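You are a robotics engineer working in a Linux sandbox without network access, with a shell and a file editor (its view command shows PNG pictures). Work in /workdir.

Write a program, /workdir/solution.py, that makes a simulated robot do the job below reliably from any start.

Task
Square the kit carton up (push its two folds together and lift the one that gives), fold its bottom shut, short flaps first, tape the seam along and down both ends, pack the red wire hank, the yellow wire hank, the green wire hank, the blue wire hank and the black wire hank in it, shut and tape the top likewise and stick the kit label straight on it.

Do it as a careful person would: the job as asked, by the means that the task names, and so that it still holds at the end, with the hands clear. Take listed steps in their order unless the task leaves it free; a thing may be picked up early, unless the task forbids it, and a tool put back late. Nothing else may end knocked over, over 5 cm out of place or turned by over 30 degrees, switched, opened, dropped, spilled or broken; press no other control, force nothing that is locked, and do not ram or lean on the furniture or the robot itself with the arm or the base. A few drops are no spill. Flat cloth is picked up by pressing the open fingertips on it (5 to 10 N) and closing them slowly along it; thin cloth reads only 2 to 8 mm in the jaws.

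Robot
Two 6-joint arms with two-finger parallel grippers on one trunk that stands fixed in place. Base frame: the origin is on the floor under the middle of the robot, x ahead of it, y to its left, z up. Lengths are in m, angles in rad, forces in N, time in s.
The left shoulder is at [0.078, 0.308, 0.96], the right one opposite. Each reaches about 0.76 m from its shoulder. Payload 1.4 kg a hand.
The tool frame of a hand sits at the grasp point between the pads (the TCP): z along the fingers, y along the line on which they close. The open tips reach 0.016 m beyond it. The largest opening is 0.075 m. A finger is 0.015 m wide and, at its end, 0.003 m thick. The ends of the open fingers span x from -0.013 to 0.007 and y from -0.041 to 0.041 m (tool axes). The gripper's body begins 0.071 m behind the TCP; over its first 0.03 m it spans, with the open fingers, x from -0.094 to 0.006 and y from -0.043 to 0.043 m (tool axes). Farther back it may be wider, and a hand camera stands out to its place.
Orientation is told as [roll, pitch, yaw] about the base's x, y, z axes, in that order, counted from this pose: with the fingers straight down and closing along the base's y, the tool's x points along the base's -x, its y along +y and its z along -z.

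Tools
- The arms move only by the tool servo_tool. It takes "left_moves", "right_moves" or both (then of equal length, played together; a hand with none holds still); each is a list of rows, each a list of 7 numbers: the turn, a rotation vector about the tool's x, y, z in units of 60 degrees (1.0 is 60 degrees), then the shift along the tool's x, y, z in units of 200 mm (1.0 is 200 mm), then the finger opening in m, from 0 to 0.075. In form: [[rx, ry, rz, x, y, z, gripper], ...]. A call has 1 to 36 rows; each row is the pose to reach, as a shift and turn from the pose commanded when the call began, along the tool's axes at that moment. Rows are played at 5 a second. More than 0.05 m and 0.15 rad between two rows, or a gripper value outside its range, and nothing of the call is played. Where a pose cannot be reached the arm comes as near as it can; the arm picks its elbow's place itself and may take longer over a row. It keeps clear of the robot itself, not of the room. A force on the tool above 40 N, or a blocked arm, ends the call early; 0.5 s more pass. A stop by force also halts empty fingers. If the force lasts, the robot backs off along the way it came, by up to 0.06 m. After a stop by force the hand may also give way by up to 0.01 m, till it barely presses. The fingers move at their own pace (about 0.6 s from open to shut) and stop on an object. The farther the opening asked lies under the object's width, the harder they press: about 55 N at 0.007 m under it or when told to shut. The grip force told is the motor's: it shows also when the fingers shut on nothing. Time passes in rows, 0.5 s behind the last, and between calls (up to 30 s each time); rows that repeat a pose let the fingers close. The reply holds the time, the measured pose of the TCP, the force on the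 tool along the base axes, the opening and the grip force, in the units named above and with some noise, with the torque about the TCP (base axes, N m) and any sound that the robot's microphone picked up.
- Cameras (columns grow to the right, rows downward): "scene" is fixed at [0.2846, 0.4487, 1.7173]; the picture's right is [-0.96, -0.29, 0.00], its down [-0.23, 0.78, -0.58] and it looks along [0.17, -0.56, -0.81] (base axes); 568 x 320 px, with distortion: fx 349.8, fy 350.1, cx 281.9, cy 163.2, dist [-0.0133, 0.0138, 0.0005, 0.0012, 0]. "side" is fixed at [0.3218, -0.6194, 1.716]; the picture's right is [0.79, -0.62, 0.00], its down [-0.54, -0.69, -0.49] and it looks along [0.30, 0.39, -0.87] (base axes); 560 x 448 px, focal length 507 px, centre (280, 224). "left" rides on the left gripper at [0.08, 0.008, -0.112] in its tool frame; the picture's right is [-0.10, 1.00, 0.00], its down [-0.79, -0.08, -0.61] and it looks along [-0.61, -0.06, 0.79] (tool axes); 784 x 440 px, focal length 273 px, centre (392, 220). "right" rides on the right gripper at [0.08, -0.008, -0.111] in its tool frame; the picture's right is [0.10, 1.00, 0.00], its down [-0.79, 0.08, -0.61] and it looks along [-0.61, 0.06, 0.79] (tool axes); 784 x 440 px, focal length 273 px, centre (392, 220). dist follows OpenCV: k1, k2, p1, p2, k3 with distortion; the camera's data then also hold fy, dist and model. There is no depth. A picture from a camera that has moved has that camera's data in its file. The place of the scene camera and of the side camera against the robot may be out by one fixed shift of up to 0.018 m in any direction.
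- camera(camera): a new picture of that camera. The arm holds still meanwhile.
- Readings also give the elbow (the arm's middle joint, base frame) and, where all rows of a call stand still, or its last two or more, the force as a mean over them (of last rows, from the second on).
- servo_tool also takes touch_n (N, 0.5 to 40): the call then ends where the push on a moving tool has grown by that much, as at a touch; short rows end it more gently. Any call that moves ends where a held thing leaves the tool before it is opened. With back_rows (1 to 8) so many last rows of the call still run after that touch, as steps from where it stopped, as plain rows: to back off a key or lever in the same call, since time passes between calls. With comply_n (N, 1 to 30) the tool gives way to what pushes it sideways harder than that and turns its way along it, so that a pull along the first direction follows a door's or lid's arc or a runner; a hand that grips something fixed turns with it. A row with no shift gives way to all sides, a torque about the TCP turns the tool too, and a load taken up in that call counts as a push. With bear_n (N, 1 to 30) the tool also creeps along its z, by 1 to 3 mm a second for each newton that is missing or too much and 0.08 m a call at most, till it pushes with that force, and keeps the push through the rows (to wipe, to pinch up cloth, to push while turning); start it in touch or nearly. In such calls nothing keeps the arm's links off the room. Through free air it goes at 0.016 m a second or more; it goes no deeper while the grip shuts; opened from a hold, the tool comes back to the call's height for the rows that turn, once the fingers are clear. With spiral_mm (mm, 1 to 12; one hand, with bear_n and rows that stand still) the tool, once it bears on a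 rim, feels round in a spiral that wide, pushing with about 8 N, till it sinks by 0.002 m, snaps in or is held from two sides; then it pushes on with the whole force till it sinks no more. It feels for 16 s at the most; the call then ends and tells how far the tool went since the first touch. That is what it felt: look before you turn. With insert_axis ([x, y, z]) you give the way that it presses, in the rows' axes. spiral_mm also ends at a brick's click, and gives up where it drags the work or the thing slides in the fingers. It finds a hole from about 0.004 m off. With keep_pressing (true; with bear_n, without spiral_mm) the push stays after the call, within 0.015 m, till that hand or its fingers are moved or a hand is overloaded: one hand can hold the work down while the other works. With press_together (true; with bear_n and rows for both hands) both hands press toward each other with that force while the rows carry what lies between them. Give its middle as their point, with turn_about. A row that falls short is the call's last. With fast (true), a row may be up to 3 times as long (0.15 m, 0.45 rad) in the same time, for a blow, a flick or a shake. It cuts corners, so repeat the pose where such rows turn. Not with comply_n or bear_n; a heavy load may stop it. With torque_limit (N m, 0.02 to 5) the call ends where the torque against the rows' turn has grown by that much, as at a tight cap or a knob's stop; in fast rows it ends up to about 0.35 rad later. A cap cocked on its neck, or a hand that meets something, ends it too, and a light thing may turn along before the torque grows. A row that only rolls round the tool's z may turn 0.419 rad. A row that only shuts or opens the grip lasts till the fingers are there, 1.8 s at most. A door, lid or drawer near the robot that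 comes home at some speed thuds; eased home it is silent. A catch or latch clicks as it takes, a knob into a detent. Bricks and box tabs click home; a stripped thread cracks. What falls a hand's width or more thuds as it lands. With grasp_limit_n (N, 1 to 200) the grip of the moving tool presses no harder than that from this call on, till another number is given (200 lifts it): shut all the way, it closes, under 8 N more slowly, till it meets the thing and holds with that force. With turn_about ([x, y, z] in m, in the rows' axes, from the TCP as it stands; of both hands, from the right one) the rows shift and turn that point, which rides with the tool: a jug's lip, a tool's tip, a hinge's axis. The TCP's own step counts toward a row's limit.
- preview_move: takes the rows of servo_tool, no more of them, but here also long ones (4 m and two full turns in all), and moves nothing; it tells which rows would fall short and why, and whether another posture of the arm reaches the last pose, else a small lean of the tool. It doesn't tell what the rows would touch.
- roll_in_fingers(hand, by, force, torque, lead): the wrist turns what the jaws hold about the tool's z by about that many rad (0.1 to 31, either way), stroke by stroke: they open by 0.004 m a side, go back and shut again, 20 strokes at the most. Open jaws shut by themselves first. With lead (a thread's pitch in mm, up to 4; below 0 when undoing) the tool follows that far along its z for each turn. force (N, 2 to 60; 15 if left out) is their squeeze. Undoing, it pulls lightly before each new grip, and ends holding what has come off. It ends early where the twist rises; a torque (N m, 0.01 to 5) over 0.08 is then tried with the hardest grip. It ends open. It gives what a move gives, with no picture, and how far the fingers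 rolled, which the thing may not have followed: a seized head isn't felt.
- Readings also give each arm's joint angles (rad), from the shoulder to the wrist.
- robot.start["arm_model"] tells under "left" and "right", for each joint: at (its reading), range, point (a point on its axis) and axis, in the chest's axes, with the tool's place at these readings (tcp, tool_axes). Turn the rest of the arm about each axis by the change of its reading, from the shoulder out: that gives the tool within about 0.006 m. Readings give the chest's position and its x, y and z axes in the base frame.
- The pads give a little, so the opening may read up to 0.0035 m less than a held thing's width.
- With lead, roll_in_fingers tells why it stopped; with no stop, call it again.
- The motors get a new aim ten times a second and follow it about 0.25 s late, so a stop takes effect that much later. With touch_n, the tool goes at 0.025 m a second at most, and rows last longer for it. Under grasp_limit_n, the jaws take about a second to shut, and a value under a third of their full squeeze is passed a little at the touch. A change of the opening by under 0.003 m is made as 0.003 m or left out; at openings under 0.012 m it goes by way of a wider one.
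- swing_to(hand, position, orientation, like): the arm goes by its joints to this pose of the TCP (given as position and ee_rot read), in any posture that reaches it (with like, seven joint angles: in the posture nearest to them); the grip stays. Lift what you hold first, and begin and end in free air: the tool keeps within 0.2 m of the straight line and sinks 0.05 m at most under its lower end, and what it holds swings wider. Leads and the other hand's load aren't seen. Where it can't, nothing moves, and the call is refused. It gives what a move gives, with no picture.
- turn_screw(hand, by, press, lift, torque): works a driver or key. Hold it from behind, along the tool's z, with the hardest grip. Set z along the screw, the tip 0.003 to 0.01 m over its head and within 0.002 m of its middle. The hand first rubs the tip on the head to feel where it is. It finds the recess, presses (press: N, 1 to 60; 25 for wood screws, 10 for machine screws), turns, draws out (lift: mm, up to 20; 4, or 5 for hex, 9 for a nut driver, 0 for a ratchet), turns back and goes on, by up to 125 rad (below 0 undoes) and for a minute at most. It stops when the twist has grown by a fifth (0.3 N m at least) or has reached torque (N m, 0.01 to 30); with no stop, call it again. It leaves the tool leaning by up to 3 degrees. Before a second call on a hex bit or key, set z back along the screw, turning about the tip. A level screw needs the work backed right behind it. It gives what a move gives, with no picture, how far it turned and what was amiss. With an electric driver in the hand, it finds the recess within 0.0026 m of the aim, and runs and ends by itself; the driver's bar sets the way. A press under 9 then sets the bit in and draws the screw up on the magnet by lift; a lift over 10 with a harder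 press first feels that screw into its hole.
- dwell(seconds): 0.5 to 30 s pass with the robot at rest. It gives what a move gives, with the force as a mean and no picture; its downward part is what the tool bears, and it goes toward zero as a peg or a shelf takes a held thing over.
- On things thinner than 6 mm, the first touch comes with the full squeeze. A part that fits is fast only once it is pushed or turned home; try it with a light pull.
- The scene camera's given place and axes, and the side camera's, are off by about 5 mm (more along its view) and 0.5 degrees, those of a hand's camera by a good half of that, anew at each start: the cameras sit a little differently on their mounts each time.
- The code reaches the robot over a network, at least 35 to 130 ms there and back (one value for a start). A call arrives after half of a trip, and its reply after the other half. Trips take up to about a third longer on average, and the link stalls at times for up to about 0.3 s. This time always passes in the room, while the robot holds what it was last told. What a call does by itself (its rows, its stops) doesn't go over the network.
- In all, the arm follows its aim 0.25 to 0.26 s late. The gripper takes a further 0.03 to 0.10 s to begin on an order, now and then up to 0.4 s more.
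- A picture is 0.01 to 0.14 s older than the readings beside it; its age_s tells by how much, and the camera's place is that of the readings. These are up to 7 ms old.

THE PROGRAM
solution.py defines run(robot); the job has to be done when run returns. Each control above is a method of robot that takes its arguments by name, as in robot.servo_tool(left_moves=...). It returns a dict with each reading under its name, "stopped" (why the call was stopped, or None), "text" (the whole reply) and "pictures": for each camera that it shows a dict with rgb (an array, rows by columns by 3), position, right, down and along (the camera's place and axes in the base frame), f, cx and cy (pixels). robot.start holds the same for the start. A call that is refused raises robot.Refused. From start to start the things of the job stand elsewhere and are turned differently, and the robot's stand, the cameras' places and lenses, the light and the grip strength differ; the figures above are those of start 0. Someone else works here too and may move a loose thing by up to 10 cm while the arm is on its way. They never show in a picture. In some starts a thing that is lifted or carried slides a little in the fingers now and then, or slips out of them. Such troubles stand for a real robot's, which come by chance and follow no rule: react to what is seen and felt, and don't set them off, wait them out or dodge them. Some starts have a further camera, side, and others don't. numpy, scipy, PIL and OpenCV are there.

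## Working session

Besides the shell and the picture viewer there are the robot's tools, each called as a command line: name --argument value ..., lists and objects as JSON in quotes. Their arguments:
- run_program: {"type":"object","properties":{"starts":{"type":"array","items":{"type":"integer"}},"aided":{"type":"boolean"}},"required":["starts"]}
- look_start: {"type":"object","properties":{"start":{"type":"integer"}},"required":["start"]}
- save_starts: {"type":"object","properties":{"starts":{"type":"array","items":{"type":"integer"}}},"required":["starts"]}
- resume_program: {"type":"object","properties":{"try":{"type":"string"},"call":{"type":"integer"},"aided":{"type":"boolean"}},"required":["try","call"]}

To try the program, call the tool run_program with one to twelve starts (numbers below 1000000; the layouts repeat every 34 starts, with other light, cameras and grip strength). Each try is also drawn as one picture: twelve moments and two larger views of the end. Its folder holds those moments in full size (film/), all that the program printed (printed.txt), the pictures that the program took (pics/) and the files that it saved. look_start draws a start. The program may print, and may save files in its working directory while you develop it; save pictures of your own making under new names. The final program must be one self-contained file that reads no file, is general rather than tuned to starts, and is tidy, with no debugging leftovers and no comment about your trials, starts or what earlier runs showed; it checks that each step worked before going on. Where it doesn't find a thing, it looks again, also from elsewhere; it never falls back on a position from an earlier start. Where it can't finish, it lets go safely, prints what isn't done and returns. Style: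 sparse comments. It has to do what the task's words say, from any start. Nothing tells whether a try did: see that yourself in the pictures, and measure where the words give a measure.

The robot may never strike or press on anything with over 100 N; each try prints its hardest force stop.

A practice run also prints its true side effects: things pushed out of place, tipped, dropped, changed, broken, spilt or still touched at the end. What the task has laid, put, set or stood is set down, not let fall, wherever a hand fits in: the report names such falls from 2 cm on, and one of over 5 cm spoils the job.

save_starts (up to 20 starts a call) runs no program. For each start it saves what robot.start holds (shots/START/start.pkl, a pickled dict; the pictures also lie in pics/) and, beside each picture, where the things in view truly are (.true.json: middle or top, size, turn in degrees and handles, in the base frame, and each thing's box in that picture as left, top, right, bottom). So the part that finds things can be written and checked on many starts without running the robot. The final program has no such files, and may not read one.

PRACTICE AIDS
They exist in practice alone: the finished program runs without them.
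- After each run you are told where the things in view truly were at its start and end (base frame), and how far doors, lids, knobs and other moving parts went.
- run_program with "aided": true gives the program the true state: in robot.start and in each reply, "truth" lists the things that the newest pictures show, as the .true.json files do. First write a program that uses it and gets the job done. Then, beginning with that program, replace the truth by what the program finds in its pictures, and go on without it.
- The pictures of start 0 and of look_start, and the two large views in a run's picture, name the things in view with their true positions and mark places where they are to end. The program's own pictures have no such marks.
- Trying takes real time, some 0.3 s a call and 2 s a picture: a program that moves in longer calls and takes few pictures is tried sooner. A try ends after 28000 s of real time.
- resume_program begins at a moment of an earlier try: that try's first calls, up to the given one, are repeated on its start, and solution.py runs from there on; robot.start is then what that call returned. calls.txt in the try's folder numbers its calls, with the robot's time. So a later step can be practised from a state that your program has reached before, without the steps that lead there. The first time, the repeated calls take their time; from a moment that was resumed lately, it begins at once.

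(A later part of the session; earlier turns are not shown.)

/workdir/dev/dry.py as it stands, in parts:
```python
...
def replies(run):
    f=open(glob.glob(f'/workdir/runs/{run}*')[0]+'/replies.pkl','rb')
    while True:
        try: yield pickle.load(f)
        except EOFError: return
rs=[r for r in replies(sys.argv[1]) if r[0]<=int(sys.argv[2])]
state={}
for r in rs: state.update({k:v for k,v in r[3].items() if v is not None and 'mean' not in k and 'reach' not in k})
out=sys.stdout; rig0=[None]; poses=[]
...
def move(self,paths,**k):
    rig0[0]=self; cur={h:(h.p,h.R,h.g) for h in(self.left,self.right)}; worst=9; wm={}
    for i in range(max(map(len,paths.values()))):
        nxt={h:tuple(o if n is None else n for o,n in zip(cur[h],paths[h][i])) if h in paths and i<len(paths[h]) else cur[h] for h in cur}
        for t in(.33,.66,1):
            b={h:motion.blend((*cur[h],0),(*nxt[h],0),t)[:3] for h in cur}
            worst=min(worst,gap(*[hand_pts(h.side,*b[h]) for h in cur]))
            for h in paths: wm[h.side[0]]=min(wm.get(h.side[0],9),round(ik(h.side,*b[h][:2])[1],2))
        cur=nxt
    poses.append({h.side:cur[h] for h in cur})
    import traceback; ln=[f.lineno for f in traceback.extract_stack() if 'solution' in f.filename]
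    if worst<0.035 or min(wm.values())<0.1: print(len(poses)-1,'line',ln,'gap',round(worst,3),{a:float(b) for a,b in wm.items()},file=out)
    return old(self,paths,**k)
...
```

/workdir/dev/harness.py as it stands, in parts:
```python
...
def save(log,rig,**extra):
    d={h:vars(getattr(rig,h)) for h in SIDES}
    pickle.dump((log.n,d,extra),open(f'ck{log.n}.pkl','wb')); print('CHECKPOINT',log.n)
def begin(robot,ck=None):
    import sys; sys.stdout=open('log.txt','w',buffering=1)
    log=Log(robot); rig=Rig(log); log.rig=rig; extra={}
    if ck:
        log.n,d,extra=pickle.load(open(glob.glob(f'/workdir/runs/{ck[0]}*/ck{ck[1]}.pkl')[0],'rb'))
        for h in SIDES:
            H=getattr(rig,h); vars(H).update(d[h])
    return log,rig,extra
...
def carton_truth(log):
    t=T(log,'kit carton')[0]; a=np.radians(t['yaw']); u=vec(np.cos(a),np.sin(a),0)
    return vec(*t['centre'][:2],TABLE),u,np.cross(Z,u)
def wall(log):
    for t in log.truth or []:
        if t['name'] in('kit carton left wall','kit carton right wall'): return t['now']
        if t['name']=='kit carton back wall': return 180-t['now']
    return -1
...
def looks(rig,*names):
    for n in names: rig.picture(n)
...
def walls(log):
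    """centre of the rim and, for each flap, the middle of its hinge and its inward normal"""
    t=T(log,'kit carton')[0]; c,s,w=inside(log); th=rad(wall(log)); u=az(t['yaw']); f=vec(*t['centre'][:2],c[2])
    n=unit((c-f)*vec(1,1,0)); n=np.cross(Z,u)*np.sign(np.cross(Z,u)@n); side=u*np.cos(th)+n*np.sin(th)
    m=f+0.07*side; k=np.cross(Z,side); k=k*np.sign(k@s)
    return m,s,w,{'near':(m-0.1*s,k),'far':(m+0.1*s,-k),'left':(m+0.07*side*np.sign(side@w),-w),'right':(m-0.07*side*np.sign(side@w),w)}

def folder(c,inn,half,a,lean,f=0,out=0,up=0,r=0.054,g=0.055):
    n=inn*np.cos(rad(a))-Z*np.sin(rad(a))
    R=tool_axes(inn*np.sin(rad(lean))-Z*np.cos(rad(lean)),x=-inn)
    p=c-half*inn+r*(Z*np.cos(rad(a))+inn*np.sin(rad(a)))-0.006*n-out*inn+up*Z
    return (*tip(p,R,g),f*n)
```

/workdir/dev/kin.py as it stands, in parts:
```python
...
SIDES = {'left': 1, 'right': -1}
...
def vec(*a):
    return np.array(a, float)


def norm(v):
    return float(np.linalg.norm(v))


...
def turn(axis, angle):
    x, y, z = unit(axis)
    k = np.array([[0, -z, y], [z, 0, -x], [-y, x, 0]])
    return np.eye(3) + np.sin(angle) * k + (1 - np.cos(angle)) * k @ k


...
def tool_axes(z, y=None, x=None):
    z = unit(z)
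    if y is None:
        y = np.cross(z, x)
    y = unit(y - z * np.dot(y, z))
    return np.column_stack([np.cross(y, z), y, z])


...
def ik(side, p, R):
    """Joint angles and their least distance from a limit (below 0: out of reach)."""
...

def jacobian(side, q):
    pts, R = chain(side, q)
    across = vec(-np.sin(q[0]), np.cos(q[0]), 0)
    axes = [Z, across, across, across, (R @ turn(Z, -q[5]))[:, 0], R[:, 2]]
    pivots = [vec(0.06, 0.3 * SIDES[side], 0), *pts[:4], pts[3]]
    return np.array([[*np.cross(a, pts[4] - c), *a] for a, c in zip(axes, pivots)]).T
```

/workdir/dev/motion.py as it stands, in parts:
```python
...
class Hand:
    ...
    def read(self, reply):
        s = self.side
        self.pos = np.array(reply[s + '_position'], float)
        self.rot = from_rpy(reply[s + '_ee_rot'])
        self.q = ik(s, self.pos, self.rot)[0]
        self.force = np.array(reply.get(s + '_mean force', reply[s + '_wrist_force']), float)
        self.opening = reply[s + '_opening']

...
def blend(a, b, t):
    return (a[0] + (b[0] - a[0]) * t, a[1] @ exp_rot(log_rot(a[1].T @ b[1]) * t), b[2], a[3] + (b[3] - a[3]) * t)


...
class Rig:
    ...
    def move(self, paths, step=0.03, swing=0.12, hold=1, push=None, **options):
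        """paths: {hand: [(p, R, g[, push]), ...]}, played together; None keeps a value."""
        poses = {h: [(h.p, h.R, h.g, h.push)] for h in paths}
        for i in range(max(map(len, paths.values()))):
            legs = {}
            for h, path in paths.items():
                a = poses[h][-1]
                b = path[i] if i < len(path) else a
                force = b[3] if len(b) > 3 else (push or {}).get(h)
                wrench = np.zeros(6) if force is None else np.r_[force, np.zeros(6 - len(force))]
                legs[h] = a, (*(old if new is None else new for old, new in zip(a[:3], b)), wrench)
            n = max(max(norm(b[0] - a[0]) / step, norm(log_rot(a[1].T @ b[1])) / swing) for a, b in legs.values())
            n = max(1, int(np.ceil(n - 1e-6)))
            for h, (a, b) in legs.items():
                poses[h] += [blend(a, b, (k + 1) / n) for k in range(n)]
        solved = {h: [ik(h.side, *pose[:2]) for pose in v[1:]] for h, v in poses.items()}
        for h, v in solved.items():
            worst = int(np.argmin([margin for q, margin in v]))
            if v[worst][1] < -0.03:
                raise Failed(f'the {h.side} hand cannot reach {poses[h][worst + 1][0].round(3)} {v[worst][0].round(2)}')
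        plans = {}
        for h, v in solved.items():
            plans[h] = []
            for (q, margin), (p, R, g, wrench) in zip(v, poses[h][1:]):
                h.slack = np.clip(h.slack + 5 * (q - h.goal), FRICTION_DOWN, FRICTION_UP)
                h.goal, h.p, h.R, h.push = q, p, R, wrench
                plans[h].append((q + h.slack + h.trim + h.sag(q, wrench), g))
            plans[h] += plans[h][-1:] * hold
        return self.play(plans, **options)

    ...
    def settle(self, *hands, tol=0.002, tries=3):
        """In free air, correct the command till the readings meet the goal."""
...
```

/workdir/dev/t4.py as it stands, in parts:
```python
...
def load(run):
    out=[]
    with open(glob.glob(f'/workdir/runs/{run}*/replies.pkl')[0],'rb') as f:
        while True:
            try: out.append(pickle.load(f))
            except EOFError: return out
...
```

```bash
cd /workdir; cat runs/029_start20/log.txt; python dev/sheet.py 029 3 0.65
```

```text
#133 t221.6  R[0.483 -0.169 0.965][-0. -0.48 1.59] F[13. 1. 8.] o0.0025 e[7 6 4][3 0 1]
      C[0.343, -0.129, 0.859] yaw-91.0 tilt90 FBF=1 KBF=-1 KTF=-1 LW=72 RW=72
#134 t223.0  R[0.48 -0.17 0.959][0. -0.48 1.59] F[10. 1. 5.] o0.0295 e[4 6 -2][2 0 1]
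      C[0.342, -0.13, 0.856] yaw-90.0 tilt90 FBF=1 KBF=-6 KTF=-1 LW=72 RW=72
#135 t224.4  R[0.483 -0.175 1.004][-0.27 -0.43 1.7 ] F[10. -0. 4.] o0.0295 e[7 0 -6][0 0 1]
#136 cam scene (1.0s)
[ 0.409 -0.151  0.897] [-0.  1. -0.]
/workdir/runs/029_start20 3
```

View /workdir/out/a.png

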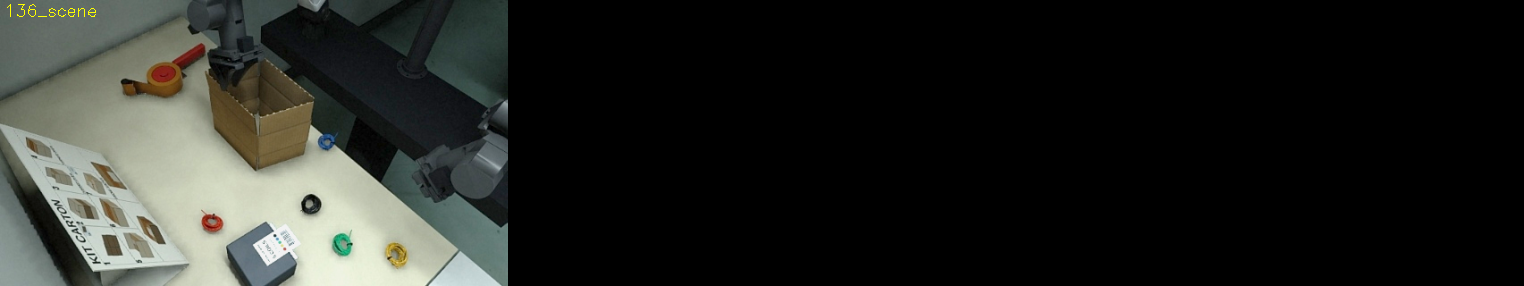

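```bash
cd /workdir; python - <<'E'
s=open('/workdir/dev/kin.py').read()
s=s.replace('''def jacobian(side, q):''','''def eased(side, p, R, most=0.45, spare=0.03):
    """R, pitched outward just as far as the arm needs to reach p."""
    across = np.cross(Z, p - vec(0.06, 0.3 * SIDES[side], 0))
    best, best_margin = R, ik(side, p, R)[1]
    for angle in np.arange(0.02, most, 0.02):
        if best_margin >= spare:
            break
        pitched = turn(across, -angle) @ R
        margin = ik(side, p, pitched)[1]
        if margin > best_margin + 0.005:
            best, best_margin = pitched, margin
    return best


def jacobian(side, q):''')
open('/workdir/dev/kin.py','w').write(s)
s=open('/workdir/dev/motion.py').read()
s=s.replace('''                poses[h] += [blend(a, b, (k + 1) / n) for k in range(n)]
''','''                poses[h] += [blend(a, b, (k + 1) / n) for k in range(n)]
        poses = {h: [(p, eased(h.side, p, R), *rest) for p, R, *rest in v] for h, v in poses.items()}
''')
open('/workdir/dev/motion.py','w').write(s)
E
cat > solution.py <<'E'
import sys; sys.path.insert(0,'/workdir/dev')
from harness import *
def run(robot):
    log,rig,_=begin(robot); log.n=136; R=rig.right; L=rig.left; R.g=0.03; L.g=0
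    looks(rig,'scene'); c,s,w,F=walls(log); print(c,s)
    def both(seq): return {h:[folder(c,e*s,0.1,lean=40,**k) for k in seq] for h,e in((L,-1),(R,1))}
    rig.move(both([dict(a=0,out=0.04,up=0.05),dict(a=0,out=0.03)])); rig.settle(L,R)
    looks(rig,'scene','left','right'); save(log,rig)
    rig.move(both([dict(a=0)]),step=0.01)
    for seq in ((5,10,20),(30,40),(50,60,70),(80,90),(100,110,120)):
        rig.move(both([dict(a=a,f=min(4,a/6)) for a in seq]),step=0.01)
    looks(rig,'scene','left','right'); save(log,rig)
    rig.move(both([dict(a=a) for a in (100,80,60)]+[dict(a=60,up=0.08,out=0.04)]),step=0.015)
    looks(rig,'scene','left','right')
    save(log,rig)
E
python dev/dry.py 029 136 2>&1 | tail -8
```

```text
0 line [7] gap 0.244 {'l': 0.48, 'r': -0.13}
7 line [13] gap 0.064 {'l': 0.3, 'r': -0.03}
dry run ok
```

resume_program --try "runs/029_start20" --call 136 --aided true

```text
start 20: the program ran to its end; ended at 245 s after 21 calls; force stops 0; side effects: none; picture: runs/030_start20/film.png
truly, at the start (base frame, m): kit carton middle [0.497, -0.132, 0.742], turned -83.0 degrees; wire hank middle [0.654, -0.028, 0.753], turned -131.0 degrees; kit carton inside top [0.458, -0.137, 0.813], turned -83.0 degrees; wire hank middle [0.385, 0.316, 0.753], turned -86.0 degrees; wire hank middle [0.45, 0.219, 0.753], turned 1.0 degrees; wire hank middle [0.305, -0.012, 0.753], turned -104.0 degrees; wire hank middle [0.444, 0.095, 0.753], turned 32.0 degrees; kit label middle [0.598, 0.134, 0.815], turned -96.0 degrees; kit carton left bottom flap middle [0.416, -0.112, 0.748], turned to 0.0 degrees (shut 90.0, open 0.0); kit carton front bottom flap middle [0.416, -0.142, 0.742], turned to 0.0 degrees (shut 90.0, open 0.0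); kit carton back bottom flap middle [0.434, -0.281, 0.751], turned to 0.0 degrees (shut 90.0, open 0.0); kit carton left wall middle [0.493, -0.102, 0.748], turned to 2.0 degrees (shut 90.0, open 0.0); kit carton right bottom flap middle [0.442, -0.31, 0.744], turned to -0.0 degrees (shut 90.0, open 0.0); kit carton back wall middle [0.515, -0.27, 0.751], turned to 178.0 degrees (shut 90.0, open 0.0); kit carton right wall middle [0.518, -0.3, 0.744], turned to 2.0 degrees (shut 90.0, open 0.0); kit carton left top flap middle [0.57, -0.092, 0.748], turned to 0.0 degrees (shut 90.0, open 0.0)
truly, at the end (base frame, m): kit carton middle [0.372, -0.166, 0.856], turned -47.0 degrees; wire hank middle [0.666, -0.028, 0.753], turned -138.0 degrees; kit carton inside top [0.425, -0.117, 0.896], turned -47.0 degrees; wire hank middle [0.385, 0.316, 0.753], turned -86.0 degrees; wire hank middle [0.45, 0.219, 0.753], turned 1.0 degrees; wire hank middle [0.259, -0.021, 0.753], turned -88.0 degrees; wire hank middle [0.444, 0.095, 0.753], turned 32.0 degrees; kit label middle [0.598, 0.134, 0.815], turned -96.0 degrees; kit carton left bottom flap middle [0.375, -0.079, 0.934], turned to 1.3 degrees (shut 90.0, open 0.0); kit carton front bottom flap middle [0.372, -0.166, 0.938], turned to -0.3 degrees (shut 90.0, open 0.0); kit carton right bottom flap middle [0.51, -0.229, 0.934], turned to 1.1 degrees (shut 90.0, open 0.0); kit carton back bottom flap middle [0.517, -0.139, 0.937], turned to -8.2 degrees (shut 90.0, open 0.0); kit carton left wall middle [0.375, -0.078, 0.856], turned to 56.0 degrees (shut 90.0, open 0.0); kit carton right wall middle [0.511, -0.23, 0.856], turned to 56.0 degrees (shut 90.0, open 0.0); kit carton back wall middle [0.513, -0.142, 0.856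], turned to 124.0 degrees (shut 90.0, open 0.0); kit carton left top flap middle [0.375, -0.08, 0.779], turned to 2.3 degrees (shut 90.0, open 0.0)
truly, parts that move: kit carton left bottom flap turns from 90 (shut) to 0 (open) degrees: 0 at the start, 0 to 7.3 on the way, 1.3 at the end; kit carton front bottom flap turns from 90 (shut) to 0 (open) degrees: 0 at the start, -5.2 to 0.8 on the way, -0.3 at the end; kit carton back bottom flap turns from 90 (shut) to 0 (open) degrees: 0 at the start, -15.7 to 0 on the way, -8.2 at the end; kit carton left wall turns from 90 (shut) to 0 (open) degrees: 2 at the start, 2 to 85.1 on the way, 56 at the end; kit carton right bottom flap turns from 90 (shut) to 0 (open) degrees: -0 at the start, -0 to 6 on the way, 1.1 at the end; kit carton back wall turns from 90 (shut) to 0 (open) degrees: 178 at the start, 94.9 to 178 on the way, 124 at the end; kit carton right wall turns from 90 (shut) to 0 (open) degrees: 2 at the start, 2 to 85.1 on the way, 56 at the end; kit carton left top flap turns from 90 (shut) to 0 (open) degrees: 0 at the start, 0 to 4.6 on the way, 2.3 at the end
```

```bash
cd /workdir; cat runs/030_start20/log.txt; python dev/sheet.py 030 3 0.65 139-200
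```

```text
#137 cam scene (0.8s)
[ 0.409 -0.151  0.897] [-0.  1. -0.]
#138 t228.8  L[0.4 -0.003 0.963][-0.05 -0.71 -1.54] F[1. 1. 4.] o0.0549 e[-8 -1 1][-1 2 0] R[0.408 -0.3 0.965][-0.03 -0.69 1.58] F[-0. -2. 3.] o0.0546 e[-1 0 3][-1 -1 0]
      C[0.342, -0.13, 0.856] yaw-90.0 tilt90 FBF=1 KBF=-6 LTF=5 LW=72 RW=72
#139 t229.8  L[0.408 -0.004 0.963][0.01 -0.7 -1.58] F[-8. 5. -2.] o0.0549 e[-1 -1 1][0 0 0] R[0.407 -0.301 0.959][-0. -0.69 1.56] F[-8. 3. -2.] o0.0546 e[-2 -2 -3][0 0 -1]
#140 t230.8  L[0.41 -0.003 0.962][0.01 -0.7 -1.57] F[-10. 5. -2.] o0.0549 e[1 0 0][0 0 0] R[0.408 -0.299 0.959][0.01 -0.69 1.56] F[-10. 3. -4.] o0.0546 e[-1 1 -3][0 0 0]
#141 t231.8  R[0.409 -0.301 0.962][0. -0.7 1.56] F[-9. 4. -4.] o0.0546 e[1 -1 1][0 0 0]
#142 cam scene (1.0s)
#143 cam left (1.0s)
#144 cam right (1.2s)
CHECKPOINT 144
#145 t233.7  L[0.407 -0.034 0.963][0.01 -0.7 -1.58] F[-8. 6. -2.] o0.0549 e[-1 -1 1][0 0 0] R[0.411 -0.269 0.962][-0. -0.69 1.58] F[9. -4. 2.] o0.0546 e[3 1 1][0 0 0]
      C[0.35, -0.138, 0.856] yaw-84.0 tilt90 FBF=1 KBF=-6 LBF=1 LTF=5 LW=72 RW=72
#146 t235.1  L[0.404 -0.06 0.96 ][0.01 -0.71 -1.59] F[-9. 9. -2.] o0.0549 e[-5 -9 -1][-1 0 -1] R[0.41 -0.242 0.96 ][0. -0.72 1.58] F[11. -4. 2.] o0.0546 e[1 9 0][1 0 1]
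      C[0.36, -0.15, 0.856] yaw-52.0 tilt90 FBF=0 KBF=-6 LBF=3 LTF=4 LW=52 RBF=3 RW=52
#147 t236.3  L[0.401 -0.075 0.949][-0.01 -0.71 -1.59] F[-9. 11. -1.] o0.0549 e[-7 -6 -4][-1 0 -1] R[0.413 -0.226 0.954][-0.01 -0.72 1.59] F[11. -5. 4.] o0.0546 e[5 8 1][1 0 1]
      C[0.367, -0.152, 0.856] yaw-42.0 tilt90 KBF=-8 LBF=3 LTF=4 LW=41 RBF=6 RW=41
#148 t237.8  L[0.397 -0.084 0.928][-0.03 -0.68 -1.56] F[-2. 5. 7.] o0.0549 e[-11 4 -4][1 1 -1] R[0.423 -0.212 0.943][-0.08 -0.72 1.64] F[8. -6. 9.] o0.0546 e[14 3 11][1 -4 1]
      C[0.374, -0.148, 0.856] yaw-38.0 tilt90 FBF=-3 KBF=-10 LBF=5 LTF=4 LW=31 RBF=5 RW=31
#149 t239.0  L[0.397 -0.085 0.913][-0.04 -0.66 -1.55] F[0. 4. 10.] o0.0546 e[-12 8 -1][2 2 0] R[0.429 -0.209 0.931][-0.13 -0.72 1.67] F[-1. -5. 13.] o0.0546 e[21 1 17][1 -6 1]
      C[0.378, -0.146, 0.856] yaw-36.0 tilt90 FBF=-5 KBF=-13 LBF=7 LTF=4 LW=29 RBF=6 RW=29
#150 t240.5  L[0.4 -0.087 0.908][-0.05 -0.72 -1.55] F[1. -0. 17.] o0.0549 e[-9 2 22][-1 2 -1] R[0.435 -0.218 0.902][-0.14 -0.7 1.66] F[3. -2. 13.] o0.0546 e[27 -4 16][0 -6 0]
      C[0.38, -0.149, 0.856] yaw-34.0 tilt90 FBF=-3 KBF=-16 LBF=4 LTF=2 LW=28 RBF=4 RW=28
#151 cam scene (1.4s)
#152 cam left (1.4s)
#153 cam right (1.4s)
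CHECKPOINT 153
#154 t244.1  L[0.413 -0.045 1.018][0.01 -0.7 -1.58] F[0. -1. -4.] o0.0549 e[4 -2 -2][0 -1 0] R[0.412 -0.26 1.02 ][-0.1 -0.7 1.63] F[-1. 2. -6.] o0.0546 e[3 0 0][0 -1 0]
      C[0.372, -0.166, 0.856] yaw-47.0 tilt90 KBF=-8 LBF=1 LTF=2 LW=56 RBF=1 RW=56
#155 cam scene (1.1s)
#156 cam left (1.1s)
#157 cam right (1.5s)
CHECKPOINT 157
/workdir/runs/030_start20 9
```

View /workdir/out/a.png

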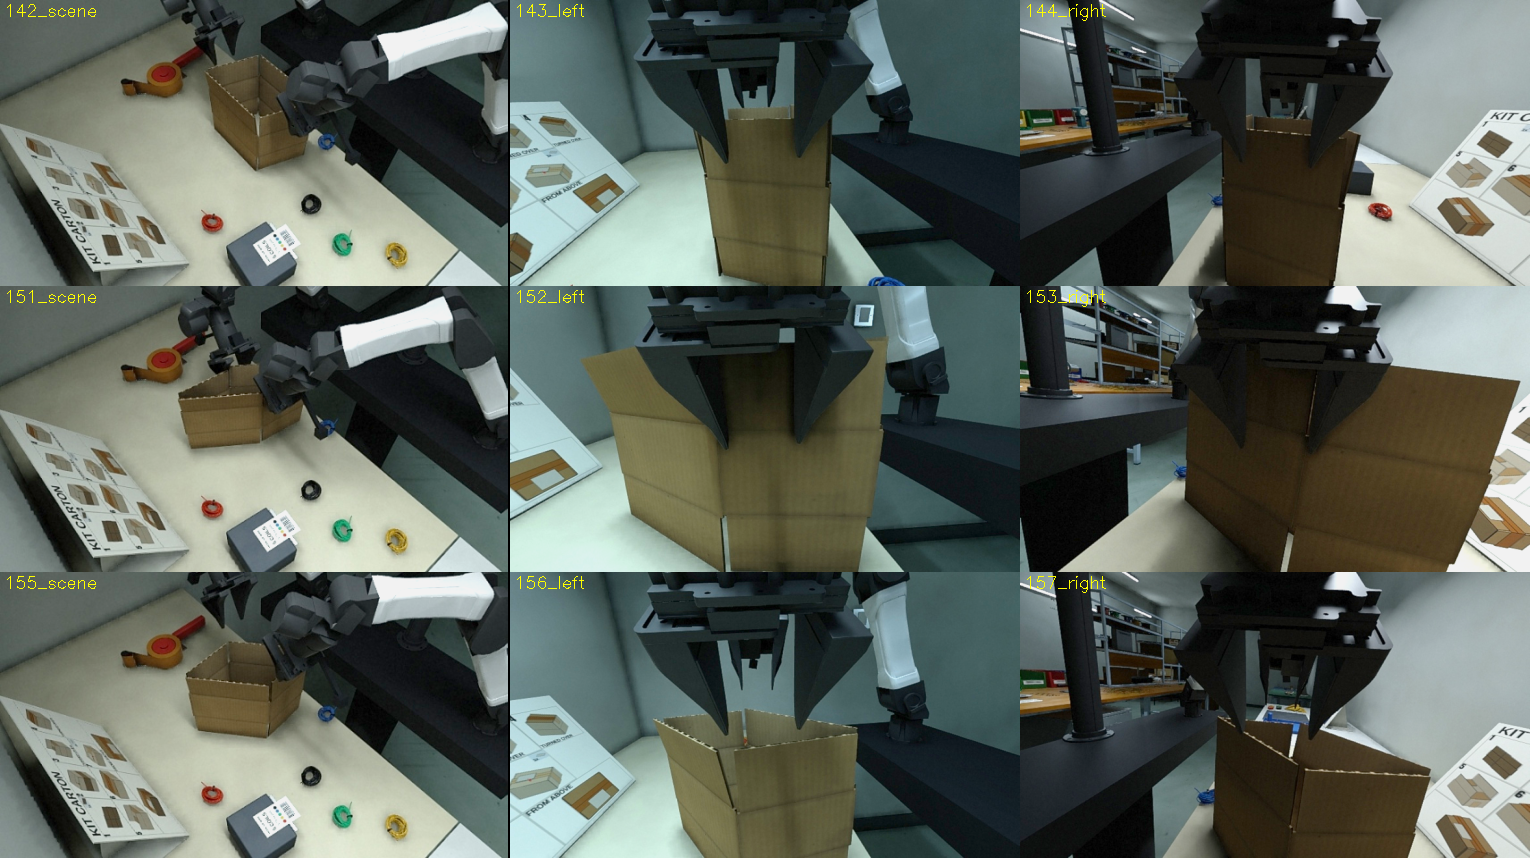

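```bash
cd /workdir; cat runs/012_start20/solution.py; cat runs/013_start20/solution.py;  cat runs/013_start20/log.txt | sed "s/{'stops so far': [0-9]*}//" | cut -c1-190 | head -40; cat runs/023_start20/solution.py
```

```text
import sys; sys.path.insert(0,'/workdir/dev')
from harness import *
def run(robot):
    log,rig,_=begin(robot,('008',12)); R=rig.right; L=rig.left
    a=np.radians(-82); u=vec(np.cos(a),np.sin(a),0); v=np.cross(Z,u)
    print(L.pos,L.p,L.force)
    r0=R.pos.copy(); l0=L.pos.copy()
    for z in (0.7655,0.768,0.763):
        p=vec(r0[0],r0[1],z)
        rig.move({R:[(p+0.02*u+0.004*Z,None,None)],L:[(l0,None,None)]},push={L:-3*Z})
        rig.go(R,p+0.012*u); rig.settle(R,tol=0.001)
        rig.picture('right')
        rig.go(R,p-0.008*u,step=0.004)
        rig.picture('right')
        r1=R.pos.copy()
        for f in (6,12,18,24):
            rig.move({R:[(r1,None,None)],L:[(l0,None,None)]},push={R:-f*u,L:(f-3)*u-5*Z},hold=2)
            if wall(log)>6 or norm(R.pos-r1)>0.02: break
        if wall(log)<=6:
            rig.move({R:[(r1+0.015*Z,None,None)],L:[(l0,None,None)]},push={R:-f*u,L:(f-3)*u-5*Z},hold=2)
        rig.picture('right')
        if wall(log)>6: break
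        rig.move({R:[(r1,None,None)],L:[(l0,None,None)]},push={R:-3*u,L:-3*Z},hold=2)
    rig.picture('side')
    save(log,rig)
import sys; sys.path.insert(0,'/workdir/dev')
from harness import *
def run(robot):
    log,rig,_=begin(robot,('012',42)); R=rig.right; L=rig.left
    a=np.radians(-84); u=vec(np.cos(a),np.sin(a),0); v=np.cross(Z,u)
    r0=R.pos.copy()+0.006*u; l0=vec(0.474,-0.016,0.761)
    arc=lambda t: r0+0.14*((np.cos(np.radians(t))-np.cos(0.17))*u+(np.sin(np.radians(t))-np.sin(0.17))*Z)
    for t0,t1,f in((10,20,10),(20,40,5),(40,65,3),(65,90,2)):
        rig.move({R:[(arc(t),None,None) for t in np.linspace(t0,t1,5)[1:]],L:[(l0,None,None)]},push={R:-f*u,L:f*0.5*u-4*Z})
    rig.picture('side');rig.picture('right');rig.picture('scene')
    save(log,rig)
    rig.go(R,arc(90)+0.03*u+0.02*Z)
    rig.picture('side')
    rig.call('dwell',seconds=5)
    rig.picture('side');rig.picture('right')
    save(log,rig)
#43 t49.3  L[0.474 -0.017 0.762][-0.5 -0.39 0.12] F[3. 5. 7.] o0.0 e[0 -1 1][0 0 0] R[0.521 -0.344 0.811][0.31 -0.37 0.13] F[1. -12. -3.] o0.0 e[3 2 4][0 -1 1] 
      C[0.508, -0.113, 0.742] yaw-83.0 tilt0 LW=22 RW=22
#44 t51.0  L[0.473 -0.017 0.761][-0.5 -0.39 0.12] F[6. 2. 6.] o0.0 e[-1 -1 0][0 0 0] R[0.52 -0.319 0.856][0.31 -0.37 0.13] F[1. -6. -2.] o0.0 e[4 3 7][0 -1 0] 
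      C[0.509, -0.113, 0.742] yaw-83.0 tilt0 LW=43 RW=43
#45 t52.6  L[0.473 -0.016 0.761][-0.5 -0.39 0.12] F[5. 1. 6.] o0.0 e[-1 0 0][0 0 0] R[0.514 -0.266 0.893][0.33 -0.38 0.13] F[11. -4. 1.] o0.0 e[3 8 7][1 -1 1] 
      C[0.509, -0.115, 0.743] yaw-83.0 tilt1 LW=71 RW=71
#46 t54.3  L[0.474 -0.016 0.761][-0.5 -0.39 0.13] F[4. 1. 5.] o0.0 e[0 0 0][0 0 0] R[0.503 -0.215 0.902][0.32 -0.35 0.12] F[14. -5. 2.] o0.0 e[-1 0 4][1 0 0] 
      C[0.507, -0.116, 0.743] yaw-84.0 tilt1 LW=92 RW=92
#47 cam side (1.2s)
#48 cam right (1.7s)
#49 cam scene (1.3s)
CHECKPOINT 49
#50 t56.0  R[0.509 -0.246 0.922][0.32 -0.36 0.12] F[-4. 0. -4.] o0.0 e[1 -1 4][0 0 0] 
      C[0.508, -0.115, 0.753] yaw-84.0 tilt7 LW=73 RW=73
#51 cam side (1.0s)
#52 t61.7 dwell L[0.474 -0.016 0.761][-0.5 -0.39 0.13] F[4. 0. 6.] o0.0 R[0.508 -0.246 0.923][0.32 -0.36 0.12] F[-4. 0. -3.] o0.0 
      C[0.507, -0.115, 0.754] yaw-84.0 tilt7 LW=73 RW=73
#53 cam side (2.0s)
#54 cam right (1.7s)
CHECKPOINT 54
import sys; sys.path.insert(0,'/workdir/dev')
from harness import *
def run(robot):
    log,rig,_=begin(robot,('021',113)); R=rig.right; L=rig.left
    c=vec(0.512,-0.095,0.74); a=rad(-85); u=vec(np.cos(a),np.sin(a),0); v=np.cross(Z,u)
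    rig.move({L:[(L.p-0.03*v+0.03*Z,None,None),(L.p-0.05*v-0.1*u+0.15*Z,None,None),(vec(0.33,0.25,0.98),tool_axes(vec(0.3,-0.5,-1),y=Y),None)]})
    Rf=tool_axes(v*np.cos(rad(25))-u*np.sin(rad(25)),x=u)
    R0=turn(u,rad(-30))@Rf; p0=c+0.02*u-0.1*v+0.147*Z
    R1=turn(u,rad(-90))@Rf; R2=turn(Z,rad(-95))@R1
    path=[(p0-0.04*R0[:,2]-0.008*Z,R0,0.05),(p0,R0,0.05),(p0+0.13*Z,turn(u,rad(-60))@Rf,0),(p0+0.12*Z-0.0*v,R1,0),(vec(0.46,-0.19,1.0),R2,0),(vec(0.46,-0.19,0.955),R2,0)]
    print(margins('right',path))
    rig.move({R:[(R.p+0.1*Z-0.05*v,None,0.05),(p0-0.04*v+0.05*u+0.08*Z,turn(u,-0.3)@R0,0.05),path[0]]}); rig.settle(R)
    looks(rig,'right','scene')
    rig.move({R:path[1:2]},step=0.015); rig.settle(R)
    looks(rig,'right')
    save(log,rig)
    rig.go(R,g=0,hold=3)
    rig.move({R:path[2:4]})
    looks(rig,'scene','right'); st(log)
    rig.move({R:path[4:5]})
    rig.move({R:path[5:]},step=0.01)
    looks(rig,'scene','right'); st(log)
    save(log,rig)
```

```bash
cd /workdir; cat > dev/job.py <<'E'
from motion import *

LONG, WIDE, HIGH, FLAP, BOARD = 0.2, 0.14, 0.091, 0.07, 0.0035
TIP = vec(-0.003, 0, 0.016)
rad = np.radians


def az(degrees):
    return vec(np.cos(rad(degrees)), np.sin(rad(degrees)), 0)


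def leaning(toward, degrees):
    """Finger direction: down, tipped toward a level direction."""
    return toward * np.sin(rad(degrees)) - Z * np.cos(rad(degrees))


def tip(p, R, g=None, push=None):
    return p - R @ TIP, R, g, push


class Job:
    def __init__(self, rig, eyes):
        self.rig, self.eyes = rig, eyes
        self.left, self.right = rig.left, rig.right

    def square(self):
        rig, L, R = self.rig, self.left, self.right
        c, u = self.eyes.flat()
        v = np.cross(Z, u)
        stop = tool_axes(leaning(u, 33) + 0.25 * v, y=-u)
        stop = stop @ turn(Z, -0.25)
        ram = tool_axes(leaning(-u, 38), x=u)
        a, b = c - 0.106 * u, c + 0.249 * u
        rig.move({L: [tip(a - 0.02 * u + h * Z, stop, 0) for h in (0.12, 0.025)],
                  R: [tip(b + 0.02 * u + h * Z, ram, 0.04) for h in (0.12, 0.025)]})
        rig.settle(L, R)
        self.eyes.note()
        rig.move({L: [tip(a - 0.02 * u, stop, 0, -3 * Z)], R: [tip(b + 0.02 * u + 0.002 * Z, ram, 0.04, -3 * Z)]}, step=0.008)
        rig.move({L: [tip(a, stop, 0, 3 * u - 3 * Z)], R: [tip(b + 0.002 * Z, ram, 0.04, -3 * u - 3 * Z)]}, step=0.008)
        self.eyes.note()
        l0, r0 = L.pos, R.pos
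        for f in (8, 15):
            rig.move({L: [(l0, stop, 0, f * u - 4 * Z)], R: [(r0, ram, 0.04, -f * u - 2 * Z)]}, hold=2)
        for h in (0.005, 0.01, 0.015, 0.02, 0.025, 0.03):
            rig.move({L: [(l0, stop, 0, 15 * u - 4 * Z)], R: [(r0 + h * Z, ram, 0.04, -15 * u)]}, hold=1)
            if R.pos[2] > r0[2] + 0.012:
                break
        self.eyes.note()
        self.state = c, u, l0, r0, stop, ram

    def raise_up(self):
        rig, L, R = self.rig, self.left, self.right
        c, u, l0, r0, stop, ram = self.state

        def arc(t, f):
            return r0 + WIDE * ((np.cos(rad(t)) - 1) * u + 0.85 * np.sin(rad(t)) * Z), ram, 0.04, -f * u

        rig.move({L: [(l0, stop, 0, f * u - 4 * Z) for f in (6, 3, 2)], R: [arc(15, 6), arc(30, 3), arc(40, 2)]}, step=0.015)
        self.eyes.note()
        rig.move({L: [(l0, stop, 0, -4 * Z)], R: [arc(t, 1) for t in (55, 70, 85, 95)]}, step=0.02)
        self.eyes.note()
        rig.move({R: [arc(t, 0) for t in (80, 65, 50, 35)] + [(arc(35, 0)[0] + 0.04 * u, ram, 0.04)]}, step=0.02)
        rig.move({L: [(l0 - 0.02 * u + 0.02 * Z, stop, 0), (l0 - 0.06 * u + 0.15 * Z, stop, 0)]})
        self.eyes.note()
E
cat > dev/devrun.py <<'E'
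from harness import *
from job import *
class Truth:
    def __init__(s,log,rig): s.log,s.rig=log,rig
    def note(s,*cams): looks(s.rig,*(cams or ('left','right')))
    def flat(s):
        looks(s.rig,'scene'); c,u,v=carton_truth(s.log); return c,u
    def lying(s):
        c,u=s.flat(); return c,u,wall(s.log)
    def box(s):
        looks(s.rig,'scene'); c,a,w,F=walls(s.log); return c,a,wall(s.log)
def play(robot,steps,ck=None,eyes=Truth):
    log,rig,extra=begin(robot,ck); job=Job(rig,eyes(log,rig)); vars(job).update(extra)
    for st in steps:
        print('==',st); name,*args=st if isinstance(st,tuple) else (st,)
        (name(job,*args) if callable(name) else getattr(job,name)(*args))
        save(log,rig,**{k:v for k,v in vars(job).items() if k not in('rig','eyes','left','right')})
    return job
E
cat > solution.py <<'E'
import sys; sys.path.insert(0,'/workdir/dev')
from devrun import *
def run(robot): play(robot,['square','raise_up'])
E
cat > dev/dry0.sh <<'E'
E
python - <<'E'
s=open('/workdir/dev/dry.py').read()
s=s.replace("""rs=[r for r in replies(sys.argv[1]) if r[0]<=int(sys.argv[2])]
state={}
""","""state={}; rs=[]
if sys.argv[1]=='s':
    import json
    state=pickle.load(open(f'/workdir/shots/{sys.argv[2]}/start.pkl','rb')); state['truth']=[t for f in glob.glob(f'/workdir/shots/{sys.argv[2]}/pics/*.true.json') for t in json.load(open(f))['things']]
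else: rs=[r for r in replies(sys.argv[1]) if r[0]<=int(sys.argv[2])]
""").replace("if 'solution' in f.filename]","if 'solution' in f.filename or 'job' in f.filename][-1]").replace("cur[h],paths[h][i])) if","cur[h],paths[h][i][:3])) if")
open('/workdir/dev/dry.py','w').write(s)
E
python dev/dry.py s 20 2>&1 | tail
```

```text
    rig.move({L: [tip(a - 0.02 * u + h * Z, stop, 0) for h in (0.12, 0.025)],
    ~~~~~~~~^^^^^^^^^^^^^^^^^^^^^^^^^^^^^^^^^^^^^^^^^^^^^^^^^^^^^^^^^^^^^^^^^
              R: [tip(b + 0.02 * u + h * Z, ram, 0.04) for h in (0.12, 0.025)]})
              ^^^^^^^^^^^^^^^^^^^^^^^^^^^^^^^^^^^^^^^^^^^^^^^^^^^^^^^^^^^^^^^^^^
  File "/workdir/dev/dry.py", line 42, in move
    return old(self,paths,**k)
  File "/workdir/dev/motion.py", line 120, in move
    raise Failed(f'the {h.side} hand cannot reach {poses[h][worst + 1][0].round(3)} {v[worst][0].round(2)}')
motion.Failed: the right hand cannot reach [ 0.531 -0.411  0.871] [-0.36  1.09  0.64  1.62 -0.59 -2.17]
0 line 34 gap 0.271 {'l': 0.47, 'r': -0.4}
```

```bash
cd /workdir; python - <<'E'
s=open('/workdir/dev/job.py').read()
s=s.replace("ram = tool_axes(leaning(-u, 38), x=u)","ram = turn(Z, -0.5) @ tool_axes(leaning(-u, 38), x=u)").replace("ram, 0.04","ram, 0")
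open('/workdir/dev/job.py','w').write(s)
E
python dev/dry.py s 20 2>&1 | tail
```

```text
11 line 63 gap 0.317 {'l': -0.08}
dry run ok
```

run_program --starts '[20]' --aided true

```text
start 20: the program ran to its end; ended at 24 s after 24 calls; force stops 0; side effects: none; picture: runs/031_start20/film.png
truly, at the start (base frame, m): kit carton middle [0.497, -0.132, 0.742], turned -83.0 degrees; wire hank middle [0.654, -0.028, 0.753], turned -131.0 degrees; kit carton inside top [0.458, -0.137, 0.813], turned -83.0 degrees; wire hank middle [0.385, 0.316, 0.753], turned -86.0 degrees; wire hank middle [0.45, 0.219, 0.753], turned 1.0 degrees; wire hank middle [0.305, -0.012, 0.753], turned -104.0 degrees; wire hank middle [0.444, 0.095, 0.753], turned 32.0 degrees; kit label middle [0.598, 0.134, 0.815], turned -96.0 degrees; kit carton left bottom flap middle [0.416, -0.112, 0.748], turned to 0.0 degrees (shut 90.0, open 0.0); kit carton front bottom flap middle [0.416, -0.142, 0.742], turned to 0.0 degrees (shut 90.0, open 0.0); kit carton back bottom flap middle [0.434, -0.281, 0.751], turned to 0.0 degrees (shut 90.0, open 0.0); kit carton left wall middle [0.493, -0.102, 0.748], turned to 2.0 degrees (shut 90.0, open 0.0); kit carton right bottom flap middle [0.442, -0.31, 0.744], turned to -0.0 degrees (shut 90.0, open 0.0); kit carton back wall middle [0.515, -0.27, 0.751], turned to 178.0 degrees (shut 90.0, open 0.0); kit carton right wall middle [0.518, -0.3, 0.744], turned to 2.0 degrees (shut 90.0, open 0.0); kit carton left top flap middle [0.57, -0.092, 0.748], turned to 0.0 degrees (shut 90.0, open 0.0)
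truly, at the end (base frame, m): kit carton middle [0.497, -0.128, 0.742], turned -83.0 degrees; wire hank middle [0.654, -0.028, 0.753], turned -131.0 degrees; kit carton inside top [0.457, -0.132, 0.813], turned -83.0 degrees; wire hank middle [0.385, 0.316, 0.753], turned -86.0 degrees; wire hank middle [0.45, 0.219, 0.753], turned 1.0 degrees; wire hank middle [0.305, -0.012, 0.753], turned -104.0 degrees; wire hank middle [0.444, 0.095, 0.753], turned 32.0 degrees; kit label middle [0.598, 0.134, 0.815], turned -96.0 degrees; red tape gun middle [0.449, -0.454, 0.769], turned 9.0 degrees; kit carton right wall middle [0.517, -0.296, 0.744], turned to 2.0 degrees (shut 90.0, open 0.0); kit carton right bottom flap middle [0.441, -0.306, 0.744], turned to -0.0 degrees (shut 90.0, open 0.0); kit carton back wall middle [0.514, -0.266, 0.751], turned to 178.0 degrees (shut 90.0, open 0.0); kit carton right top flap middle [0.594, -0.287, 0.744], turned to -0.0 degrees (shut 90.0, open 0.0); kit carton back bottom flap middle [0.433, -0.276, 0.751], turned to 0.0 degrees (shut 90.0, open 0.0); kit carton back top flap middle [0.594, -0.256, 0.751], turned to 0.0 degrees (shut 90.0, open 0.0); kit carton left wall middle [0.493, -0.098, 0.748], turned to 2.0 degrees (shut 90.0, open 0.0)
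truly, parts that move: kit carton left bottom flap turns from 90 (shut) to 0 (open) degrees: 0 at the start, 0 to 0 on the way, 0 at the end; kit carton front bottom flap turns from 90 (shut) to 0 (open) degrees: 0 at the start, 0 to 0 on the way, 0 at the end; kit carton back bottom flap turns from 90 (shut) to 0 (open) degrees: 0 at the start, 0 to 0 on the way, 0 at the end; kit carton left wall turns from 90 (shut) to 0 (open) degrees: 2 at the start, 2 to 2 on the way, 2 at the end; kit carton right bottom flap turns from 90 (shut) to 0 (open) degrees: -0 at the start, -0 to -0 on the way, -0 at the end; kit carton back wall turns from 90 (shut) to 0 (open) degrees: 178 at the start, 178 to 178 on the way, 178 at the end; kit carton right wall turns from 90 (shut) to 0 (open) degrees: 2 at the start, 2 to 2 on the way, 2 at the end; kit carton left top flap turns from 90 (shut) to 0 (open) degrees: 0 at the start, 0 to 0 on the way, 0 at the end
```

```bash
cd /workdir; grep -v ' cam ' runs/031_start20/log.txt; python dev/sheet.py 031 4 0.49 left right
```

```text
== square
#2 t4.4  L[0.472 0.002 0.778][-0.6 -0.15 0.34] F[1. 1. 4.] o0.0 e[-2 1 0][0 0 0] R[0.524 -0.414 0.778][0. -0.66 1.18] F[0. -1. 3.] o0.0 e[-1 -4 3][0 0 -1]
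      C[0.497, -0.132, 0.742] yaw-83.0 tilt0 LW=2 RW=2
#3 t5.4  L[0.473 0.001 0.777][-0.6 -0.15 0.34] F[-8. 5. 5.] o0.0 e[-1 1 0][0 0 0] R[0.525 -0.41 0.774][-0. -0.67 1.2 ] F[-7. 2. 3.] o0.0 e[-1 0 -2][0 0 0]
#6 t7.3  L[0.468 0.002 0.758][-0.6 -0.13 0.33] F[-5. 6. 12.] o0.0 e[-6 2 5][0 2 0] R[0.524 -0.411 0.762][-0. -0.64 1.2 ] F[-0. -1. 11.] o0.0 e[-2 -1 9][-1 0 0]
#7 t8.8  L[0.47 -0.002 0.759][-0.56 -0.11 0.34] F[-12. 15. 14.] o0.0 e[-7 17 6][2 3 1] R[0.523 -0.391 0.76 ][-0.02 -0.62 1.22] F[10. -7. 4.] o0.0 e[0 -1 7][-2 0 1]
#10 t10.5  L[0.466 -0.024 0.765][-0.67 -0.16 0.3 ] F[8. -1. -1.] o0.0 e[-4 -21 7][-4 -1 -3] R[0.517 -0.373 0.767][0.05 -0.68 1.19] F[-0. -3. 2.] o0.0 e[-6 18 8][1 2 2]
      C[0.497, -0.129, 0.742] yaw-83.0 tilt0 LW=2 RW=2
#11 t11.9  L[0.46 -0.051 0.78 ][-0.77 -0.16 0.25] F[2. -1. -3.] o0.0 e[-10 -49 22][-9 -3 -6] R[0.505 -0.337 0.778][0.19 -0.75 1.12] F[2. -4. 5.] o0.0 e[-18 55 18][8 5 3]
      C[0.497, -0.128, 0.742] yaw-83.0 tilt0 LW=2 RW=2
#12 t12.9  L[0.46 -0.052 0.781][-0.77 -0.16 0.25] F[3. -1. -3.] o0.0 e[-10 -49 22][-9 -3 -6] R[0.505 -0.328 0.784][0.22 -0.79 1.1 ] F[4. -5. 2.] o0.0 e[-18 63 20][10 5 3]
CHECKPOINT 14
== raise_up
#15 t15.5  L[0.467 -0.014 0.76 ][-0.65 -0.15 0.31] F[7. -5. -1.] o0.0 e[-3 -11 1][-2 -1 -2] R[0.508 -0.342 0.834][0.09 -0.7 1.15] F[11. -7. -1.] o0.0 e[-11 16 -2][3 3 1]
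#18 t18.2  L[0.467 -0.012 0.76 ][-0.65 -0.15 0.32] F[6. -7. -1.] o0.0 e[-3 -10 1][-2 -1 -2] R[0.503 -0.234 0.874][0.02 -0.68 1.2 ] F[12. -2. -1.] o0.0 e[-2 6 -4][1 0 1]
#21 t21.3  R[0.523 -0.409 0.828][-0.01 -0.66 1.19] F[-13. 7. -0.] o0.0 e[-1 -4 0][0 0 0]
#22 t23.3  L[0.466 0.058 0.908][-0.61 -0.16 0.34] F[0. -1. -4.] o0.0 e[3 1 -1][0 0 0]
CHECKPOINT 24
/workdir/runs/031_start20 12
```

View /workdir/out/a.png

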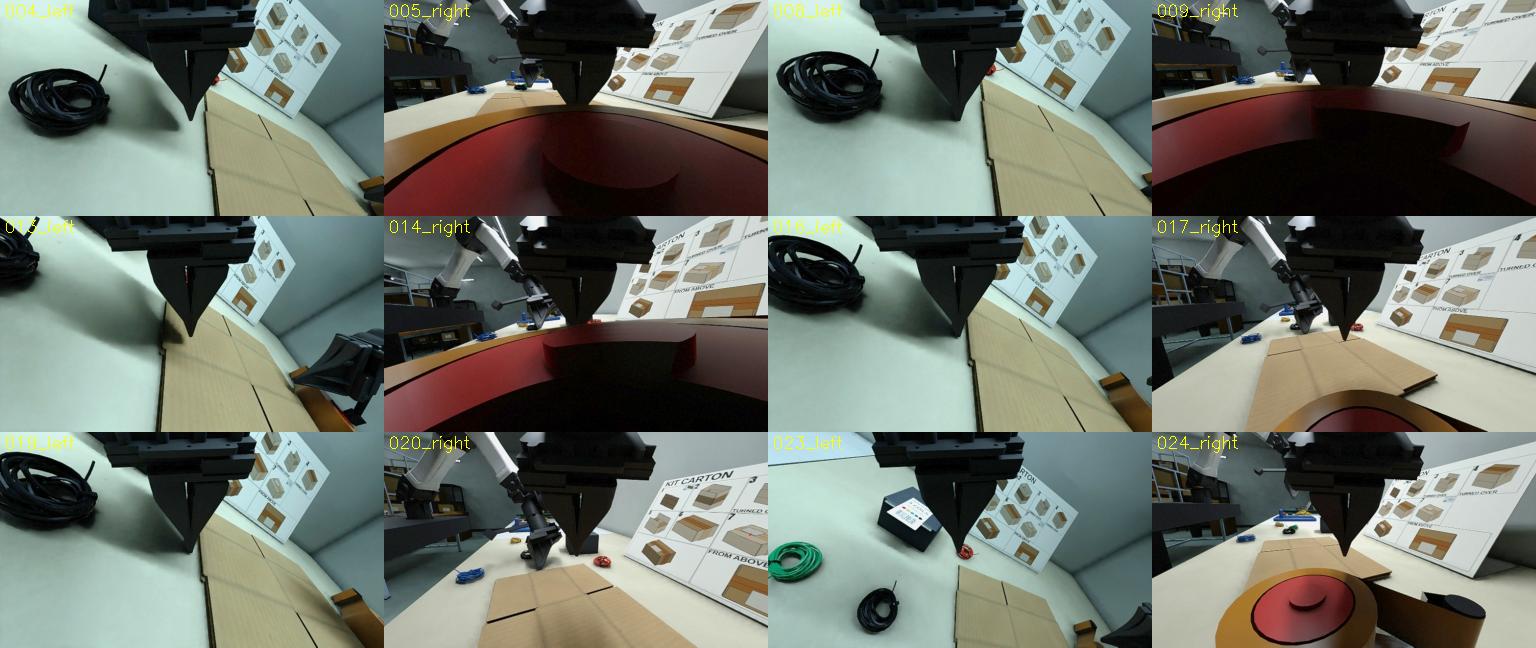

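```bash
cd /workdir; python - <<'E'
s=open('/workdir/dev/job.py').read()
i=s.index("    def square(self):")
s=s[:i]+'''    def plant(self):
        rig, L, R = self.rig, self.left, self.right
        c, u = self.eyes.flat()
        v = np.cross(Z, u)
        stop = tool_axes(leaning(u, 33) + 0.25 * v, y=-u) @ turn(Z, -0.25)
        ram = tool_axes(leaning(-u, 10) + 0.3 * v, y=-u)
        a, b = c - 0.116 * u, c + 0.26 * u
        rig.move({L: [tip(a + h * Z, stop, 0) for h in (0.12, 0.02)], R: [tip(b + h * Z, ram, 0) for h in (0.12, 0.02)]})
        rig.settle(L, R)
        rig.move({L: [tip(a, stop, 0, -3 * Z)], R: [tip(b, ram, 0, -2 * Z)]}, step=0.008)
        self.state = c, u, L.pos, R.pos, stop, ram
'''
open('/workdir/dev/job.py','w').write(s)
E
cat > solution.py <<'E'
import sys; sys.path.insert(0,'/workdir/dev')
from devrun import *
def trial(job,lean,h):
    rig,L,R=job.rig,job.left,job.right; log=job.eyes.log
    c,u,l0,r0,stop,ram0=job.state; v=np.cross(Z,u)
    ram=tool_axes(leaning(-u,lean)+0.3*v,y=-u)
    t0=r0+ram0@TIP; t0=t0+u*(((l0+stop@TIP)-t0)@u+0.346)
    hold=(l0,stop,0,-4*Z)
    rig.move({L:[hold],R:[tip(t0+0.03*u+0.012*Z,ram,0),tip(t0+0.03*u+h*Z,ram,0)]}); rig.settle(R,tol=0.001)
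    rig.move({R:[tip(t0-0.008*u+h*Z,ram,0)]},step=0.006)
    r1=R.pos
    for f,up in ((7,0),(14,0),(14,0.012),(20,0.012),(20,0.02)):
        rig.move({L:[(l0,stop,0,(f-2)*u-5*Z)],R:[(r1+up*Z,ram,0,-f*u)]},hold=1)
        if wall(log)>3.5 or norm(R.pos-r1)>0.03: break
    print('RESULT',lean,h,f,up,wall(log))
    rig.move({L:[hold],R:[(r1,ram,0,-2*u)]},hold=1)
def run(robot):
    play(robot,['plant',(trial,8,0.003),(trial,25,0.007),(trial,25,0.005),(trial,25,0.009),(trial,25,0.002)])
E
python dev/dry.py s 20 2>&1 | tail
```

```text
dry run ok
```

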